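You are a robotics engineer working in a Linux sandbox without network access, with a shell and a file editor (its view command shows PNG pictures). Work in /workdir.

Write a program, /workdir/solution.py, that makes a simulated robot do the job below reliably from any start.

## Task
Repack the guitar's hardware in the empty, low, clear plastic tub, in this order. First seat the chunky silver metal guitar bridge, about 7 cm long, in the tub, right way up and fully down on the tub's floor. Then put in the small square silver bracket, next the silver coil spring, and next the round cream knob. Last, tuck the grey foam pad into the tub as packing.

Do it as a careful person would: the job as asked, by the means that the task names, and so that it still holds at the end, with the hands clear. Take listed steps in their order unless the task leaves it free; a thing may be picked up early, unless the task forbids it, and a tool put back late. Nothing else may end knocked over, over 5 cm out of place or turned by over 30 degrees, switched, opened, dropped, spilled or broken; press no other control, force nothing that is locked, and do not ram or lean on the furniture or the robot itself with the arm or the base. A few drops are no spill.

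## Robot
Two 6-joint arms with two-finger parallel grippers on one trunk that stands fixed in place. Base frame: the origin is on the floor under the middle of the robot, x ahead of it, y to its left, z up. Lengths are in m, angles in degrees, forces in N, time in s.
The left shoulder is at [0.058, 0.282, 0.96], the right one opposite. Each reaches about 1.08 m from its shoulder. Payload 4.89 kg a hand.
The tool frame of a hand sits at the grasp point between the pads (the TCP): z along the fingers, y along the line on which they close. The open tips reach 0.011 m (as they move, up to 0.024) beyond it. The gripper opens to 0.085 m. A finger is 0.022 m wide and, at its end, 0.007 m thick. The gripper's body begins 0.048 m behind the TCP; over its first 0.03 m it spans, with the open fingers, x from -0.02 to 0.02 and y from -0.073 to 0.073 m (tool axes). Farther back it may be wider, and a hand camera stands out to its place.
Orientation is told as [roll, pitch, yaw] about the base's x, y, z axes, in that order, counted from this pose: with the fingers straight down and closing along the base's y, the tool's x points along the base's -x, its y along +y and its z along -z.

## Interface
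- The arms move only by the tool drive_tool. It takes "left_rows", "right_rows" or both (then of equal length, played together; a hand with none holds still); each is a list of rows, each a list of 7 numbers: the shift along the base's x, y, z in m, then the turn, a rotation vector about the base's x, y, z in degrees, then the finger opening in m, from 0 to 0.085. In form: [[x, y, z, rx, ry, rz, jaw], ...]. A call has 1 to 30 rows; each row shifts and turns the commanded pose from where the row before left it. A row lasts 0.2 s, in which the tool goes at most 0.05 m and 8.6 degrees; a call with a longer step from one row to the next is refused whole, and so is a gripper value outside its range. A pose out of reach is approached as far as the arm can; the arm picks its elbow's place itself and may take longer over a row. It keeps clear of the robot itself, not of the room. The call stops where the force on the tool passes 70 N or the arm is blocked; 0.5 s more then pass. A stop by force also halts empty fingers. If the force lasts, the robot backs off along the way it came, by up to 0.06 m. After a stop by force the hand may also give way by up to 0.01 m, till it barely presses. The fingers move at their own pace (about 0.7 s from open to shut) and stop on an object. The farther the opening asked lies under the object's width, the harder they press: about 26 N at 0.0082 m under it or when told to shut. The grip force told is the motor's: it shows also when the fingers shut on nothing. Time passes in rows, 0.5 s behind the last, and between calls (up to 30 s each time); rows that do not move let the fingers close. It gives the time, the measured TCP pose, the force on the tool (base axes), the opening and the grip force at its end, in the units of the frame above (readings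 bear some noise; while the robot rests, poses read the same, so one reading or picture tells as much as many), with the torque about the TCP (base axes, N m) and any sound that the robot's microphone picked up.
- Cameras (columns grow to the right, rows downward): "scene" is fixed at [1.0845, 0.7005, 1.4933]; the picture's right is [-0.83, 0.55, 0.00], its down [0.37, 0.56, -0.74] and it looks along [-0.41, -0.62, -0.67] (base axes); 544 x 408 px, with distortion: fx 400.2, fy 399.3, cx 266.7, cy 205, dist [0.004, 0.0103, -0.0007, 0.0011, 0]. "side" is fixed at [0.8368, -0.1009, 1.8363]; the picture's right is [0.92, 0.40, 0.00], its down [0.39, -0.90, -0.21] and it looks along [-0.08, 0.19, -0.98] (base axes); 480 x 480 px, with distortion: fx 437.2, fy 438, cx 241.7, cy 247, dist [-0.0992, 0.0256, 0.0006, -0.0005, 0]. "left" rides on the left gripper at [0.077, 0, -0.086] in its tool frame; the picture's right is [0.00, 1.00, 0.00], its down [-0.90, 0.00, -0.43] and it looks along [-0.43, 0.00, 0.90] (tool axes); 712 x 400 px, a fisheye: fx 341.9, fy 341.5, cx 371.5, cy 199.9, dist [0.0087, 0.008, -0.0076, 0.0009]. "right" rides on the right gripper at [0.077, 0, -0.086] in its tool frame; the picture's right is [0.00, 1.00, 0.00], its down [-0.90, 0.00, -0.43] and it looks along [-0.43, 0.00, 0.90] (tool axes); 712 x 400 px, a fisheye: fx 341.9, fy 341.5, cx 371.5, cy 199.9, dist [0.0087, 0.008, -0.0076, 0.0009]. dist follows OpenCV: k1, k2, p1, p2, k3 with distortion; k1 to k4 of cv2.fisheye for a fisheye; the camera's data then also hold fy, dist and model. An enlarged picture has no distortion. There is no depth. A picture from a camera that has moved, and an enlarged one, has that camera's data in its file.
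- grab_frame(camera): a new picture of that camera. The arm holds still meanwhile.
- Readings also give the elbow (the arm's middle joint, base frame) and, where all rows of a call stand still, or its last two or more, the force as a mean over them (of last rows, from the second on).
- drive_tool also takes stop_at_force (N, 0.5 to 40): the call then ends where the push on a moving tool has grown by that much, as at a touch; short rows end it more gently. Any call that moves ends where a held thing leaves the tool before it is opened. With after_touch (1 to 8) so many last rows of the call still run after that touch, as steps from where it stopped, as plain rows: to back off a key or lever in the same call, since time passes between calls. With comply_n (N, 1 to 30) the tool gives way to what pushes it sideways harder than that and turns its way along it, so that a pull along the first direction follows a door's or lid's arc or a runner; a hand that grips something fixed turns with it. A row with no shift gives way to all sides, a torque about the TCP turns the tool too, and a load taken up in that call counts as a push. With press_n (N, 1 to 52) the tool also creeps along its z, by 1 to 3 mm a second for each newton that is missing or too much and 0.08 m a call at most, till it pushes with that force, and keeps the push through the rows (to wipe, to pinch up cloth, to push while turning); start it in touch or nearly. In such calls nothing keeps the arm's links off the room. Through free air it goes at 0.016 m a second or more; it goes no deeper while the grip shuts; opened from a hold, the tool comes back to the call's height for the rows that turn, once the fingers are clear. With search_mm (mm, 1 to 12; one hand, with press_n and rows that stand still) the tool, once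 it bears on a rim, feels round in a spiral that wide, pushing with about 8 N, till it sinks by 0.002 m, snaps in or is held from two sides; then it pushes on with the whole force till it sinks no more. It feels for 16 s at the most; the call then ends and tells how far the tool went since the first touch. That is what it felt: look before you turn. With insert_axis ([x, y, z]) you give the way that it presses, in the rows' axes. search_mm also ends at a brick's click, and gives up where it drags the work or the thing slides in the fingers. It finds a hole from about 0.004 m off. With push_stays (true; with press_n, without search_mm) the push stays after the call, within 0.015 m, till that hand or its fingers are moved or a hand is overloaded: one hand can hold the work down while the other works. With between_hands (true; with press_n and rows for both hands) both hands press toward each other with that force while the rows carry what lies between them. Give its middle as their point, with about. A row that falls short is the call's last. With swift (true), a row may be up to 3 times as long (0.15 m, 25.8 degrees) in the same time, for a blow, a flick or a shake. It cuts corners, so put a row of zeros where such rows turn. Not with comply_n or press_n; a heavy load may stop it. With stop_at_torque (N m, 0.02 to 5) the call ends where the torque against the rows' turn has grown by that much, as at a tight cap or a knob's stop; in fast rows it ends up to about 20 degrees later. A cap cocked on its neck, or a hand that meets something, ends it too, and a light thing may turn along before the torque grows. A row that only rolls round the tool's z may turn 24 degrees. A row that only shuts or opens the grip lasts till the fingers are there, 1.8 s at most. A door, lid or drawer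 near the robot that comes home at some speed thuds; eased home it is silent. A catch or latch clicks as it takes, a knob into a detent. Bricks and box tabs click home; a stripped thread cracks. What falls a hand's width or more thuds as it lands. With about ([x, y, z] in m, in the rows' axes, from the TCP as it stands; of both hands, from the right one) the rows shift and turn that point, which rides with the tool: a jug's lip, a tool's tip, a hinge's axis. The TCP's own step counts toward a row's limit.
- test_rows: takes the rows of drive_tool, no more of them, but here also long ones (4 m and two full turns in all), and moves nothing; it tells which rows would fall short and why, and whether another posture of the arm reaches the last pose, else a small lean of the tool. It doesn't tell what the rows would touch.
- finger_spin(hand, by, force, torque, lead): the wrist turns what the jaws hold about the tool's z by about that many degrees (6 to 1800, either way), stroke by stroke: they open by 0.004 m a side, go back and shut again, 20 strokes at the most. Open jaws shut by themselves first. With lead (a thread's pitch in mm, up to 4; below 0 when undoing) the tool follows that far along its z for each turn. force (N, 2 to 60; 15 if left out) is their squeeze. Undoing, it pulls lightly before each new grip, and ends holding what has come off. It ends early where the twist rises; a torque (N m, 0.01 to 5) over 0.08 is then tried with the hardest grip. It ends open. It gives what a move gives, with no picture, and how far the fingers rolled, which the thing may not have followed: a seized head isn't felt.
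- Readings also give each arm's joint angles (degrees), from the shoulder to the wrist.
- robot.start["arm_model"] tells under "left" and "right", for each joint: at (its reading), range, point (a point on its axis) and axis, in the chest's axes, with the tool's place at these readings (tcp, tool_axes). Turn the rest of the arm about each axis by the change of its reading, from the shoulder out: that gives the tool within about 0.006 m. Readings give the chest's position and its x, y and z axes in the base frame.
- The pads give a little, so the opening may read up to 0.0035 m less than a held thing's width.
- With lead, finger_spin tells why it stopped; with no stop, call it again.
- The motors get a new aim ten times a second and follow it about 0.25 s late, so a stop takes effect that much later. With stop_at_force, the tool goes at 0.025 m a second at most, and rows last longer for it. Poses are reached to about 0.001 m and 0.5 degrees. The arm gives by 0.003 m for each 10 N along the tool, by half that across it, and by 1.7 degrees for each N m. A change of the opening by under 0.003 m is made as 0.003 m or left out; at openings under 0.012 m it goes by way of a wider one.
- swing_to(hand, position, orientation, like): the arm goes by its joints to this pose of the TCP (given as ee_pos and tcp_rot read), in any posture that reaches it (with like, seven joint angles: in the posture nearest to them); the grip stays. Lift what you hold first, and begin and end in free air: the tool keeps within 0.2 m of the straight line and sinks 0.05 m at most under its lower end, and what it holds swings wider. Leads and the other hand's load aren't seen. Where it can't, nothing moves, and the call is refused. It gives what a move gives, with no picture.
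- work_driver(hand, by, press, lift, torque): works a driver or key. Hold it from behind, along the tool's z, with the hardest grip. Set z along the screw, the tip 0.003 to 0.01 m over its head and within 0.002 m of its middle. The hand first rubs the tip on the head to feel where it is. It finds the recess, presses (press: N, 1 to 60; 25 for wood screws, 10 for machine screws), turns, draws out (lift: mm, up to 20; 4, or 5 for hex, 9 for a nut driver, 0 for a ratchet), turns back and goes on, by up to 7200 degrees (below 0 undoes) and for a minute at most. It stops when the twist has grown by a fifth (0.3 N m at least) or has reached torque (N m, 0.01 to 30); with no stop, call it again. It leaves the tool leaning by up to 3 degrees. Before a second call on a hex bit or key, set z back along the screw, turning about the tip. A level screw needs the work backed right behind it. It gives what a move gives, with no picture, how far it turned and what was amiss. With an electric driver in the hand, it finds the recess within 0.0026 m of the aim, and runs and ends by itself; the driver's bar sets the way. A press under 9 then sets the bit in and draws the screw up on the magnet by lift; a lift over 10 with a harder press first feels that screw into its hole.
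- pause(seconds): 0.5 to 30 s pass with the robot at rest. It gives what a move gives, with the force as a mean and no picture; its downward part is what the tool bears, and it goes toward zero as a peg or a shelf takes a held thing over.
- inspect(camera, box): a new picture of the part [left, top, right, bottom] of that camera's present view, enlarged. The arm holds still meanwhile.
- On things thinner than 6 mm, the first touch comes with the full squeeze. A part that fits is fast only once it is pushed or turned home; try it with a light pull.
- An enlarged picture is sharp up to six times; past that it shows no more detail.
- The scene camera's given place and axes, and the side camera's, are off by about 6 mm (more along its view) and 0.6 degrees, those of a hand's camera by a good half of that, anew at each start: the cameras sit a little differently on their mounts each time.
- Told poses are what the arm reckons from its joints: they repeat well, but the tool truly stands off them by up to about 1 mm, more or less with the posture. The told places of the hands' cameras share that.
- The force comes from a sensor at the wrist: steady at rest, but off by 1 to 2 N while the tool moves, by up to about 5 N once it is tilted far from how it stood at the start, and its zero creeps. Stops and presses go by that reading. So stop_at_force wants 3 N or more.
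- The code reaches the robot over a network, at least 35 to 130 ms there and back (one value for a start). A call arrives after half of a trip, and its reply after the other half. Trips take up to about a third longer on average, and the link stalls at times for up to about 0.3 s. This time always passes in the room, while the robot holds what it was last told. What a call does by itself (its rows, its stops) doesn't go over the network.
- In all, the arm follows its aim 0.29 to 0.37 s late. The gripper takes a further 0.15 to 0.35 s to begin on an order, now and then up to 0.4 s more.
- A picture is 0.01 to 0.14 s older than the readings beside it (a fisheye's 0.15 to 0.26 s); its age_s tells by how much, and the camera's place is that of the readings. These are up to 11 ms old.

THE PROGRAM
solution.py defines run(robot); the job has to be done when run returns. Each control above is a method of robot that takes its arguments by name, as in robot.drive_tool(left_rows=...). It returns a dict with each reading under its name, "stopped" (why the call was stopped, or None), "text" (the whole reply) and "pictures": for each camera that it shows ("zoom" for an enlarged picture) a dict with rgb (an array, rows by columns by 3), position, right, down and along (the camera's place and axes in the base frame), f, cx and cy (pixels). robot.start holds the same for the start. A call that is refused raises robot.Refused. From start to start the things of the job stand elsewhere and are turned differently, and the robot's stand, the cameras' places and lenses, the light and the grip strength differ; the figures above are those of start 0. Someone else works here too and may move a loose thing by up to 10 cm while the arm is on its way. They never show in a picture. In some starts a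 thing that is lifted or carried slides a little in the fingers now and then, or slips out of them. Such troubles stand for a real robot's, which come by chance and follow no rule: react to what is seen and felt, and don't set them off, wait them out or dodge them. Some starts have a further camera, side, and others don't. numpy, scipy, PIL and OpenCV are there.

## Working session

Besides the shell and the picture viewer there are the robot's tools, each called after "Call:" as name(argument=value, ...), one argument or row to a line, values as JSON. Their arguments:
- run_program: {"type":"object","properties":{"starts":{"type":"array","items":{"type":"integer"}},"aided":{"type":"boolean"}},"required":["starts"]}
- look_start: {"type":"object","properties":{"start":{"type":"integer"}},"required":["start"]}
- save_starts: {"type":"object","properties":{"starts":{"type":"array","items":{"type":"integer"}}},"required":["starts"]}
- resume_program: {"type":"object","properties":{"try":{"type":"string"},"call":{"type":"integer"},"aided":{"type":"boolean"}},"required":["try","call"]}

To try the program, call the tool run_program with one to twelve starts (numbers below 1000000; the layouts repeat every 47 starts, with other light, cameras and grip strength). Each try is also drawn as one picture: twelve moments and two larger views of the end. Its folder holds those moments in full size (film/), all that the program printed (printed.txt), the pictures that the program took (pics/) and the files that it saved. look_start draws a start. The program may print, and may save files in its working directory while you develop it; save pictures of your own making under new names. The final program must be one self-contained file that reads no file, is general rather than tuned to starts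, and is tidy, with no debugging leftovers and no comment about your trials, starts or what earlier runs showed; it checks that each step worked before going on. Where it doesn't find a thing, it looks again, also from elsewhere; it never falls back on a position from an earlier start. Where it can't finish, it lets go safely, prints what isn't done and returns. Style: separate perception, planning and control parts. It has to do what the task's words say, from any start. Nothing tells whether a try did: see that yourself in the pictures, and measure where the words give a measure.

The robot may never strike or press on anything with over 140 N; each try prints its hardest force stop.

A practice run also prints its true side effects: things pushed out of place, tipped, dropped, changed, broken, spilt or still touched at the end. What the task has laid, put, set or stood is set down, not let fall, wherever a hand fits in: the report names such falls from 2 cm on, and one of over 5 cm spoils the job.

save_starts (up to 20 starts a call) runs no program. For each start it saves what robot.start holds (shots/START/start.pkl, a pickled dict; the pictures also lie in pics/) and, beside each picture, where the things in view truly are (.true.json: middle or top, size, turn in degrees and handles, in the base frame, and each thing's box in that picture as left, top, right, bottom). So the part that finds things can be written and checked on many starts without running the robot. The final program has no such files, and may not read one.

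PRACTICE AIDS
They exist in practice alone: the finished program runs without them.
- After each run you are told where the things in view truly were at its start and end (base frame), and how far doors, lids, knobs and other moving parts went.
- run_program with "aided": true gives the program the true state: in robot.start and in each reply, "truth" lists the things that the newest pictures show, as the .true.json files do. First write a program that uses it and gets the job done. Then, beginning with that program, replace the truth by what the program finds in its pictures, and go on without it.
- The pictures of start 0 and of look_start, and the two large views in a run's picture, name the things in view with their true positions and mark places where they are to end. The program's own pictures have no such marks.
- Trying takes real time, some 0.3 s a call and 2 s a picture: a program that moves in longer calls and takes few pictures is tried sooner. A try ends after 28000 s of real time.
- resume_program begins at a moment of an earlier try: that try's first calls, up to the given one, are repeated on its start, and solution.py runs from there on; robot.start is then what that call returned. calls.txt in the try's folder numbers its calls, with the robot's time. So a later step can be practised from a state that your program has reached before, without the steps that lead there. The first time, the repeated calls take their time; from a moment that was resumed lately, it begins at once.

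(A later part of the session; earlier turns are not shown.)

View /workdir/runs/023_start154/film.png

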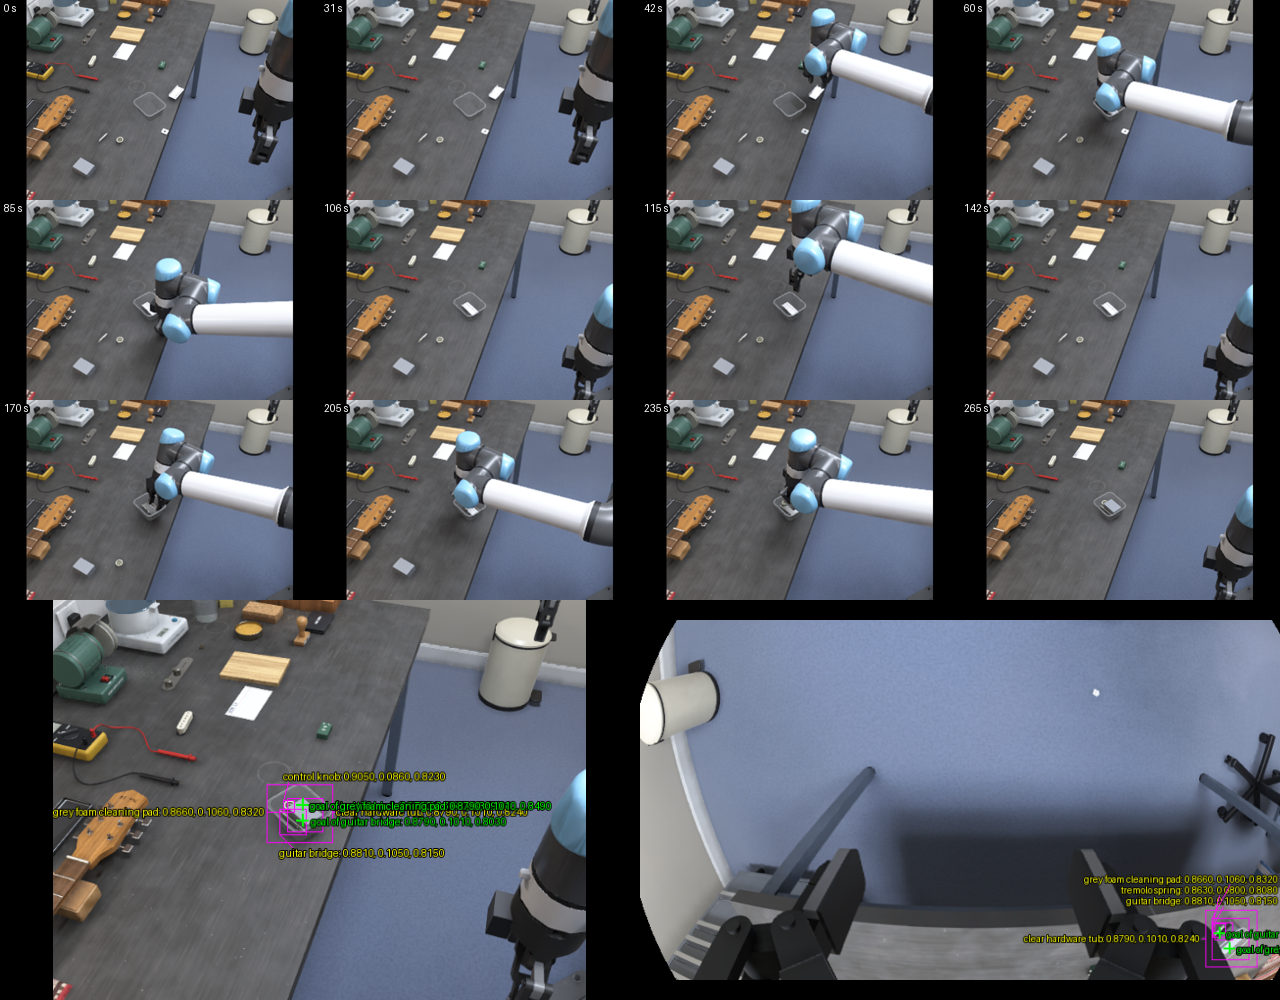

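```bash
cd /workdir; ls; ls runs | tail -30; wc -l src/*.py; cat dev/build.sh; cat src/10_base.py src/50_job.py
```

```text
dev
pics
runs
shots
solution.py
src
src_bak_020
start0
view
021_start127
021_start130
021_start131
021_start132
021_start134
021_start138
022_start139
022_start140
022_start141
022_start142
022_start143
022_start144
022_start145
022_start146
022_start147
022_start148
022_start149
022_start150
023_start151
023_start152
023_start153
023_start154
023_start155
023_start156
023_start157
023_start158
023_start159
023_start160
023_start161
023_start162
  219 src/10_base.py
  532 src/20_see.py
  371 src/30_plan.py
  158 src/40_control.py
  349 src/50_job.py
 1629 total
#!/bin/bash
cd /workdir
cat src/10_base.py src/20_see.py src/30_plan.py src/40_control.py src/50_job.py $(for x in "$@"; do echo dev/$x.py; done) > solution.py
python3 -c "import solution" && rm -rf __pycache__ && wc -l solution.py
"""Repack the guitar's hardware in the clear tub: bridge, bracket, spring, knob, foam pad.

Parts: shapes and geometry, perception, planning, control, and the job that ties them together.
Lengths are in metres and angles in degrees. A pose is a 4 x 4 matrix; most helpers also take stacks.
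"""
from contextlib import suppress
from dataclasses import dataclass, replace
from functools import cached_property
from itertools import product

import cv2
import numpy as np
from scipy import ndimage
from scipy.spatial.transform import Rotation

# ======================================================================================
# Shapes and geometry
# ======================================================================================

MM = 0.001
BENCH_Z = 0.80
SIDE = {"left": 1, "right": -1}
FINGERS_DOWN = np.diag([-1.0, 1.0, -1.0, 1.0])
WIDE_OPEN = 0.085
ORDER = ("bridge", "bracket", "spring", "knob", "pad")

# A thing's frame lies in the middle of its underside, x along its length, z up.
SIZE = {
    "tub": (107 * MM, 94 * MM, 48 * MM),
    "bridge": (72 * MM, 34 * MM, 21.5 * MM),
    "bracket": (24 * MM, 21 * MM, 3.7 * MM),
    "spring": (40 * MM, 8 * MM, 8 * MM),
    "knob": (24 * MM, 24 * MM, 12.3 * MM),
    "pad": (59.5 * MM, 39 * MM, 28 * MM),
}
TUB_FLOOR = 3 * MM                       # height of the tub's floor over the bench
TUB_INSIDE = (79.4 * MM, 65.4 * MM)      # at the floor
TUB_CORNER = 14 * MM                     # radius of the floor's corners
TUB_TAPER = 0.186                        # outward lean of the walls
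BLOCK = (66 * MM, 26 * MM, 11 * MM)      # the block on which the bridge stands
PLATE_TOP = 13.5 * MM                    # the bridge's plate lies on the block
LIP_Y, LIP_THICKNESS = 16 * MM, 2 * MM   # the lip stands on the plate's +y edge
UPTURNED, ON_ITS_SIDE = 166, 69          # the rolls at which a toppled bridge comes to rest
ON_ITS_FLANGE, ON_ITS_RIM = 180, 76      # and those of the knob, which otherwise lies with its flange up


@dataclass
class Thing:
    name: str
    pose: np.ndarray
    size: tuple
    score: float = 1.0     # how well it was seen; zero while its place is unknown
    roll: int = 0          # how far it has tumbled about its length; its pose is level all the same

    @property
    def needs_righting(self):
        return self.name == "bridge" and self.roll != 0

    @property
    def symmetry(self):
        """The turn after which it looks the same; zero if it is round."""
        if self.name == "bridge" or self.roll == ON_ITS_RIM:
            return 360
        return 0 if self.name == "knob" else 180

    @property
    def place(self):
        return self.pose[:3, 3]

    @property
    def middle(self):
        return move_points(self.pose, [0, 0, self.size[2] / 2])


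def shift(x=0.0, y=0.0, z=0.0):
    x, y, z = np.broadcast_arrays(x, y, z)
    pose = np.tile(np.eye(4), x.shape + (1, 1))
    pose[..., :3, 3] = np.stack([x, y, z], -1)
    return pose


def turn(axis, degrees):
    angle = np.radians(degrees)
    i, j = {"x": (1, 2), "y": (2, 0), "z": (0, 1)}[axis]
    pose = np.tile(np.eye(4), np.shape(angle) + (1, 1))
    pose[..., i, i] = pose[..., j, j] = np.cos(angle)
    pose[..., j, i], pose[..., i, j] = np.sin(angle), -np.sin(angle)
    return pose


def nudge(offset, rotation):
    """The pose that shifts by an offset and turns by a rotation vector."""
    pose = shift(*offset)
    pose[:3, :3] = Rotation.from_rotvec(rotation, degrees=True).as_matrix()
    return pose


def step_between(a, b):
    """Shift and rotation vector, in base axes, that lead from pose a to pose b."""
    return b[:3, 3] - a[:3, 3], Rotation.from_matrix(b[:3, :3] @ a[:3, :3].T).as_rotvec(degrees=True)


def is_near(a, b, distance, degrees):
    offset, rotation = step_between(a, b)
    return np.linalg.norm(offset) < distance and np.linalg.norm(rotation) < degrees


def move_points(pose, points):
    points = np.asarray(points, float)
    if points.ndim == 1:
        return pose[..., :3, :3] @ points + pose[..., :3, 3]
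    return points @ np.swapaxes(pose[..., :3, :3], -1, -2) + pose[..., None, :3, 3]


def yaw_of(pose):
    return np.degrees(np.arctan2(pose[..., 1, 0], pose[..., 0, 0]))


def tilt_of(pose):
    return np.degrees(np.arccos(np.clip(pose[..., 2, 2], -1, 1)))


def outside_by(x, y, length, width, radius=0.0):
    """Signed distance from a rounded rectangle that lies round the origin."""
    dx, dy = np.abs(x) - length / 2 + radius, np.abs(y) - width / 2 + radius
    return np.hypot(np.maximum(dx, 0), np.maximum(dy, 0)) + np.minimum(np.maximum(dx, dy), 0) - radius


def polyline(corners, spacing):
    """Points along the straight pieces between the corners."""
    corners = np.asarray(corners, float)
    pieces = [np.linspace(a, b, int(np.linalg.norm(b - a) / spacing) + 1, endpoint=False)
              for a, b in zip(corners, corners[1:])]
    return np.vstack(pieces + [corners[-1:]])


def circle(x, y, z, radius, spacing):
    """Points on a level circle, anticlockwise."""
    angles = np.linspace(0, 2 * np.pi, max(int(2 * np.pi * radius / spacing), 8) + 1)
    return np.stack([x + radius * np.cos(angles), y + radius * np.sin(angles), z + 0 * angles], -1)


def rounded_rectangle(length, width, radius, z, spacing):
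    """Points on a level rounded rectangle, anticlockwise, the first repeated at the end."""
    corners = []
    for quarter, (sx, sy) in enumerate(((1, 1), (-1, 1), (-1, -1), (1, -1))):
        angles = (quarter + np.linspace(0, 1, int(1.6 * radius / spacing) + 2)) * np.pi / 2
        corners += [(sx * (length / 2 - radius) + radius * np.cos(a),
                     sy * (width / 2 - radius) + radius * np.sin(a), z) for a in angles]
    points = polyline(corners + corners[:1], spacing)
    return points[np.r_[True, np.linalg.norm(np.diff(points, axis=0), axis=1) > 1e-7]]


def tool_in(reading, hand):
    """The tool's pose as a reading of the robot tells it."""
    pose = shift(*reading[hand + "_ee_pos"])
    pose[:3, :3] = Rotation.from_euler("xyz", reading[hand + "_tcp_rot"], degrees=True).as_matrix()
    return pose @ FINGERS_DOWN


def tip_reach(opening):
    """How far the finger tips stand beyond the TCP: they swing on links as they close."""
    return np.sqrt(0.0575 ** 2 - (opening / 2 - 0.0057) ** 2) - 0.033


def gripper_points(opening):
    """Points on the gripper's edges, in the tool frame: whatever it meets, one of them meets too."""
    half, tip = opening / 2 / MM, tip_reach(opening) / MM
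    pad = [(11, 0, 37), (11, 0, 0), (11, 7.5, 0), (11, 7.5, 37)]
    back = [(7.5, 12, 6), (7.5, 14.3, 10), (7.5, 14.5, 37), (9, 23, 42), (13, 31, 46), (13, 35, 52)]
    lines = [pad, back, [(13.5, 0, 42), (13.5, 12, 42)]]
    lines += [[(0, y, s), (x, y, s)] for x, y, s in (pad[1], pad[2], back[0], back[1], back[4])]
    finger = np.vstack([polyline([(x, half + y, tip - s) for x, y, s in line], 4) for line in lines])
    links = np.vstack([polyline([(13, half + 35, tip - 52), (13, 70, -72)], 6),
                       polyline([(19, half + 6, tip - 60), (20, 25, -48), (20, 0, -48)], 8)])
    quarter = np.vstack([finger, links])
    boxes = [(x, y, z) for y in (-16, 0, 16) for x, z in ((65, -93), (86, -83), (100, -108), (-55, -82))]
    return np.vstack([quarter * [sx, sy, 1] for sx in (1, -1) for sy in (1, -1)] + [boxes]) * MM


def knob_parts():
    """Points on the edges of the knob's tapered body, and on those of its flange."""
    height = SIZE["knob"][2]
    parts = [((8.2 * MM, 0), (9.4 * MM, height)), ((12.1 * MM, height - 1.3 * MM), (12.1 * MM, height))]
    return [np.vstack([circle(0, 0, z, radius, 2 * MM) for radius, z in rings]) for rings in parts]


def body_points(name):
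    """Points on the edges of the bridge or the knob."""
    length, width, height = SIZE[name]
    if name == "knob":
        return np.vstack(knob_parts())
    rings = [(*BLOCK[:2], 0, 0), (length, width, 0, BLOCK[2]), (length, width, 0, PLATE_TOP)]
    lip = polyline([(-length / 2, LIP_Y, height), (length / 2, LIP_Y, height)], 5 * MM)
    return np.vstack([rounded_rectangle(*ring, 5 * MM) for ring in rings] + [lip])


def rolled(name, roll):
    """A body's pose when it is rolled about its length and touches the ground under the origin."""
    pose = turn("x", roll) @ shift(z=-SIZE[name][2] / 2)
    return shift(z=-move_points(pose, body_points(name))[:, 2].min()) @ pose


def underside_points(thing):
    """Points on the edges with which a thing would meet what lies below it, in its own frame."""
    length, width, height = thing.size
    if thing.name == "bridge" or thing.roll:
        return move_points(rolled(thing.name, thing.roll), body_points(thing.name))
    rings = {
        "spring": [(length, 0.1 * MM, 0, 0), (length, width, 0, height / 2)],
        "pad": [(length - 3 * MM, width - 3 * MM, 3 * MM, 0), (length / 2, width / 2, 0, 0)],  # its edges give way
        "knob": [(0.76 * length, 0.76 * width, 0.38 * width, 0), (length, width, width / 2, 0.75 * height)],
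    }.get(thing.name, [(length, width, 0, 0), (length / 2, width / 2, 0, 0)])
    return np.vstack([rounded_rectangle(*ring, 5 * MM) for ring in rings])


def is_in_tub(point, tub):
    x, y, z = move_points(np.linalg.inv(tub.pose), point)
    return outside_by(x, y, *TUB_INSIDE, TUB_CORNER) < TUB_TAPER * (z - TUB_FLOOR) and z < tub.size[2]


# ======================================================================================
# The job
# ======================================================================================

STEPS_PER_THING = 24


class Job:
    def __init__(self, robot):
        self.robot = robot
        self.eyes = Eyes(robot)
        self.arms = {hand: Arm(robot, hand) for hand in SIDE}
        self.seen = self.eyes.survey()  # the tub and the loose things, where they were last seen
        self.inside = {}                # the packed things, in the tub's frame
        self.end = None                 # the end of the bridge that takes the bracket and the knob
        self.moves = dict.fromkeys(SIZE, 0)  # how often each thing has been moved on the bench
        self.astray = np.zeros(3)            # how far the tub has been drawn or knocked from its place
        self.failed = []                     # tool poses at which a pick came to nothing
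        self.lost_over_tub = {}              # things that left the hand there and have not been taken since

    # ---- Knowing where things are

    @property
    def tub(self):
        return self.seen["tub"]

    @property
    def packed(self):
        return {name: replace(thing, pose=self.tub.pose @ thing.pose) for name, thing in self.inside.items()}

    def others(self, name):
        return [thing for thing in self.seen.values() if thing.score and thing.name != name]

    def neighbours(self, thing):
        return [other for other in self.others(thing.name) if other.name != "tub"]

    def lose_sight_of(self, name):
        self.seen[name] = replace(self.seen[name], score=0)

    def note_packed(self, thing):
        height = min(thing.place[2] - BENCH_Z, TUB_FLOOR + (0 if thing.name == "bridge" else PLATE_TOP))
        self.lose_sight_of(thing.name)
        self.inside[thing.name] = replace(thing, pose=np.linalg.inv(self.tub.pose) @ shift(z=height) @ on_bench(thing).pose)

    def is_by_the_tub(self, thing):
        return thing.name != "tub" and np.linalg.norm(thing.place[:2] - self.locate("tub").place[:2]) < 0.065 + thing.size[0] / 2

    def look_down_on(self, x, y, height):
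        """The nearer arm, with its camera over a point of the bench."""
        arm = self.use("left" if y > 0 else "right")
        arm.set_opening(WIDE_OPEN)
        arm.rise()
        arm.travel(lookout(arm.hand, x, y, height))
        return arm

    def sightings(self, name):
        """Where a thing may lie: at its last known place, then as the fixed cameras and the hands' see it."""
        yield self.seen[name]
        for camera in self.eyes.fixed:
            self.park()
            yield self.eyes.scan(camera, self.seen[name], self.others(name))
        for y in (0.12, 0.42, -0.12, -0.42):
            arm = self.look_down_on(0.82, y, 0.2)
            yield self.eyes.scan(arm.hand, self.seen[name], self.others(name), arm)

    def examine(self, arm, thing):
        """Looks closely for the bridge anywhere near a pose, for other things only outside the tub.

        Notes what it sees, and returns whether the thing is there.
        """
        view = self.look_at_tub(arm) if self.is_by_the_tub(thing) else None
        if view and thing.name == "bridge" and (bridge := bridge_in_tub(view, thing, self.tub)):
            self.seen["bridge"] = bridge
            if is_seated(bridge):
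                self.note_packed(bridge)
            return True
        found, view = self.eyes.look_closely(arm, thing)
        if not found or thing.name != "tub" and is_in_tub(found.middle, self.tub):
            return False
        # A plain shape up in the tub looks just like one on the bench behind it, unless a second view agrees.
        plain = found.name == "spring" or found.name == "knob" and found.roll
        agreed = thing.score and np.linalg.norm(found.place - thing.place) < 0.015
        if plain and is_seen_through(self.tub, view, found) and not agreed:
            return False
        self.seen[thing.name] = found
        return True

    def search(self, name):
        """Looks all over the bench, and closely at each likely place; returns whether it found the thing."""
        return any(self.examine(self.look_down_on(*thing.place[:2], 0.09), thing) for thing in self.sightings(name) if thing)

    def locate(self, name):
        """The thing as last seen. What was lost over the tub and is nowhere round it has fallen in."""
        if not self.seen[name].score and not self.search(name):
            if name not in self.lost_over_tub:
                raise Hopeless(f"the {name} is nowhere to be seen")
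            self.note_packed(self.lost_over_tub[name])
        return self.seen[name]

    def look_at_tub(self, arm):
        tub, view = self.eyes.look_closely(arm, self.tub)
        if not tub:
            self.lose_sight_of("tub")
            raise Trouble("the tub is not where it was")
        self.seen["tub"] = tub
        return view

    def account_for(self, arm):
        """Finds out whether what the hand left behind lies in the tub or on the bench."""
        name, tub_was = arm.left_behind.name, self.tub.place
        thing = self.seen[name] = replace(arm.left_behind, score=0)
        fell_at_tub = thing.place[2] > BENCH_Z + 0.04 and self.is_by_the_tub(thing)
        laid_in = not fell_at_tub and is_in_tub(thing.middle, self.tub)
        self.use(arm.hand).set_opening(WIDE_OPEN)
        if name == "pad" and laid_in:  # the fingers will feel it there
            self.look_at_tub(arm)
        elif np.linalg.norm(arm.pose[:3, 3] - thing.place) < 0.15:
            self.examine(arm, thing)
        found = self.seen[name].score
        if name == "bridge":
            self.astray += (self.tub.place - tub_was) * fell_at_tub
        elif name == "pad":
            if (laid_in or fell_at_tub) and not found and self.tuck(arm, thing):
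                self.note_packed(thing)
        elif laid_in and not found and is_in_tub(thing.middle, self.tub):
            self.note_packed(thing)
        elif laid_in or fell_at_tub:
            self.lost_over_tub[name] = thing
        arm.left_behind = None

    # ---- Moving things

    def park(self):
        for arm in self.arms.values():
            arm.park()

    def use(self, hand):
        """This hand's arm, with the other out of its way."""
        for arm in self.arms.values():
            if arm.hand != hand:
                arm.park()
        return self.arms[hand]

    def picks_for(self, thing):
        return [replace(pick, cost=pick.cost + 6 * sum(is_near(pick.tool, tool, 0.012, 18) for tool in self.failed))
                for pick in plan_picks(thing, self.others(thing.name))]

    def take(self, pick):
        arm, name, grip = self.use(pick.hand), pick.thing.name, pick.grip
        arm.set_opening(WIDE_OPEN)
        arm.travel(arm.hover_over(pick.tool))
        if name == "bridge" and is_in_tub(pick.thing.middle, self.tub):
            thing = bridge_in_tub(self.look_at_tub(arm), pick.thing, self.tub)
        else:
            thing, _ = self.eyes.look_closely(arm, pick.thing)
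        if not thing:
            self.lose_sight_of(name)
            self.failed.append(pick.tool)
            raise Trouble(f"the {name} is not where it was")
        self.seen[name], tool = thing, thing.pose @ grip.tool
        if (thing.size, thing.roll) != (pick.thing.size, pick.thing.roll) or not is_near(tool, pick.tool, 0.015, 12) or \
                wrist_of(arm.hand, tool)[0] > MAX_STRETCH + 4 * MM:
            raise Trouble(f"the {name} lies elsewhere than planned")
        arm.set_opening(pick.opening)
        if grip.tips < MM:  # the tips must end just off the bench, so they feel for it first
            extension = (tip_reach(grip.width) - tip_reach(pick.opening)) * -tool[2, 2]
            short = arm.lower(shift(z=-grip.tips - extension) @ tool, beyond=2.5 * MM)
            if short < 2.5 * MM:
                arm.move([shift(z=extension + 0.5 * MM) @ arm.pose])
        else:
            short = arm.lower(tool)
        self.failed.append(tool)
        self.eyes.fumbles.append(thing)
        if short >= 2.5 * MM:
            raise Trouble(f"the fingers met something over the {name}")
        self.lose_sight_of(name)
        if not arm.close_on(thing, grip) or name != "pad" and abs(arm.width - grip.width + MM) > 3.5 * MM:
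            arm.held, arm.left_behind = None, thing
            arm.set_opening(pick.opening)
            raise Trouble(f"the fingers missed the {name}")
        self.failed.pop()
        self.eyes.fumbles.pop()
        self.lost_over_tub.pop(name, None)
        arm.rise()
        return arm

    def set_down(self, arm, drop, tolerance):
        """Lowers what is held and lets go, unless it is stopped too high; returns whether it has let go."""
        arm.travel(arm.hover_over(drop.tool))
        heavy = arm.held.name == "bridge"
        if arm.lower(drop.tool, beyond=2.5 * MM if drop.fall < MM else 0, force=8 if heavy else 4) < tolerance:
            return arm.let_go(drop.rest)
        arm.rise()
        return False

    def bench_seating(self, thing, hand):
        return relay_seating(thing, hand, self.others(thing.name), self.eyes.bare_bench(), self.tub.place)

    def relay(self, picks, hand):
        """Moves a thing to where the given hand can take it with a grip that suits the tub."""
        transfer = best_transfer(picks, self.bench_seating(picks[0].thing, hand))
        if not transfer:
            raise Hopeless("there is no free place on the bench within reach")
        arm = self.take(transfer.pick)
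        self.moves[transfer.pick.thing.name] += 1
        self.set_down(arm, transfer.drop, 8 * MM)

    def shove_tub(self, thing):
        """Draws the tub clear of a thing, and no farther from its place than need be."""
        wall, distance = choose_shove(self.tub, thing, self.neighbours(thing), self.astray)
        arm = self.use("left" if self.tub.place[1] > 0 else "right")
        arm.set_opening(WIDE_OPEN)
        arm.travel(arm.hover_over(plan_shove(arm.hand, self.tub, wall, distance)[0]))
        expected = self.tub.place
        self.look_at_tub(arm)
        before = self.tub.place
        if np.linalg.norm(before - expected) < 0.01:
            self.moves["tub"] += 1
            arm.draw(*plan_shove(arm.hand, self.tub, wall, distance))
            self.look_at_tub(arm)
            self.astray += self.tub.place - before

    def make_room(self, thing):
        """Moves the neighbour that is in the fingers' way; returns whether there was one to move."""
        loose = self.neighbours(thing)
        if pick_cost(thing, loose) > BLOCKED_COST:
            neighbour = min(loose, key=lambda other: np.linalg.norm(other.place - thing.place) - other.size[0] / 2)
            picks = self.picks_for(neighbour) if self.moves[neighbour.name] < 2 else []
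            if picks:
                self.relay(picks, picks[0].hand)
            return bool(picks)
        if self.moves["tub"] >= 4 or is_in_tub(thing.middle, self.tub):
            return False
        self.shove_tub(thing)
        return True

    def put_aside(self, arm):
        drop = self.bench_seating(arm.held, arm.hand).best(arm.hand, arm.grip)
        if not drop:
            raise Hopeless("there is no free place on the bench within reach")
        self.set_down(arm, drop, 12 * MM)

    def tub_seating(self, thing):
        if thing.name != "bridge" and not self.end:
            knob = self.seen["knob"]
            transfers = {end: best_drop_anyhow(knob, tub_seating(knob, self.tub, self.packed, end)) for end in (1, -1)}
            self.end = min(transfers, key=lambda end: transfers[end].cost if transfers[end] else np.inf)
        return tub_seating(thing, self.tub, self.packed, self.end)

    def put_in(self, arm, drop):
        """Measures the tub from over the seat, plans the drop anew and carries it out."""
        limit = drop.cost + RELAY_COST
        for attempt, tolerance in enumerate((5 * MM, 5 * MM, 10 * MM, 16 * MM, 16 * MM)):
            aim, expected = arm.hover_over(drop.tool), self.tub.place
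            arm.travel(aim)
            self.look_at_tub(arm)
            drop = self.tub_seating(arm.held).best(arm.hand, arm.grip, limit)
            if not drop:
                raise Trouble("this grip no longer suits the tub")
            confirmed = attempt and np.linalg.norm(self.tub.place - expected) < 3 * MM
            if (confirmed or is_near(aim, arm.hover_over(drop.tool), 0.025, 25)) and self.set_down(arm, drop, tolerance):
                return
        raise Trouble(f"the {arm.held.name} does not go down into the tub")

    def tuck(self, arm, pad):
        """Presses the pad down with the shut fingers; returns whether they feel it in the tub."""
        arm.set_opening(0)
        goal = plan_tuck(arm.hand, arm.pose, self.tub, pad)
        arm.travel(shift(z=0.03) @ arm.hover_over(goal))
        short, push = arm.press(goal, 6)
        arm.rise()
        arm.set_opening(WIDE_OPEN)
        if short > 0.018:
            raise Trouble("the pad stands high over the rim")
        return push > 1.2

    def pack(self, name):
        """Puts a thing into the tub, or takes a step toward that."""
        self.locate("tub")
        thing = self.locate(name)
        if name in self.inside:
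            return
        picks = self.picks_for(thing)
        if not picks:
            raise Hopeless(f"the {name} is out of reach")
        if pick_cost(thing, self.others(name)) > BLOCKED_COST and self.make_room(thing):
            return
        if thing.needs_righting:
            return self.relay(picks, picks[0].hand)
        seating = self.tub_seating(thing)
        ideal = best_drop_anyhow(thing, seating)
        if (not ideal or name == ORDER[-1] and np.linalg.norm(self.astray) > TUB_LEEWAY) and self.moves["tub"] < 7:
            return self.shove_tub(thing)
        if not ideal:
            raise Hopeless("the tub is out of reach")
        direct = best_transfer(picks, seating, ideal.cost + RELAY_COST * (1 + self.moves[name]))
        if direct:
            self.put_in(self.take(direct.pick), direct.drop)
        else:
            self.relay(picks, ideal.pick.hand)

    # ---- The whole

    def step(self, name):
        """Clears up after the step before if need be; else goes on with this thing."""
        for arm in self.arms.values():
            arm.rise()
            if arm.held:
                return self.put_aside(arm)
            if arm.left_behind:
                return self.account_for(arm)
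        return self.pack(name)

    def pack_all(self):
        for name in ORDER:
            for _ in range(STEPS_PER_THING):
                try:
                    self.step(name)
                except (Trouble, self.robot.Refused) as trouble:
                    print(f"{name}: {trouble}")
                if name in self.inside:
                    break
            else:
                raise Hopeless(f"the {name} did not go in after many tries")

    def withdraw(self):
        """Sets down whatever is still held, on the bench or else on what lies below, and takes the hands away."""
        for arm in self.arms.values():
            with suppress(Trouble, Hopeless, self.robot.Refused):
                if arm.held:
                    self.put_aside(arm)
            with suppress(Trouble, self.robot.Refused):
                if arm.held:
                    arm.lower(lifted_to(arm.pose, arm.points, BENCH_Z))
                    arm.let_go(arm.in_hand.pose)
            with suppress(Trouble, self.robot.Refused):
                arm.park()


def run(robot):
    job = Job(robot)
    try:
        job.pack_all()
        print("All five things are in the tub.")
    except Hopeless as reason:
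        print(f"Stopped, as {reason}. Not packed: {', '.join(name for name in ORDER if name not in job.inside)}.")
    job.withdraw()
```

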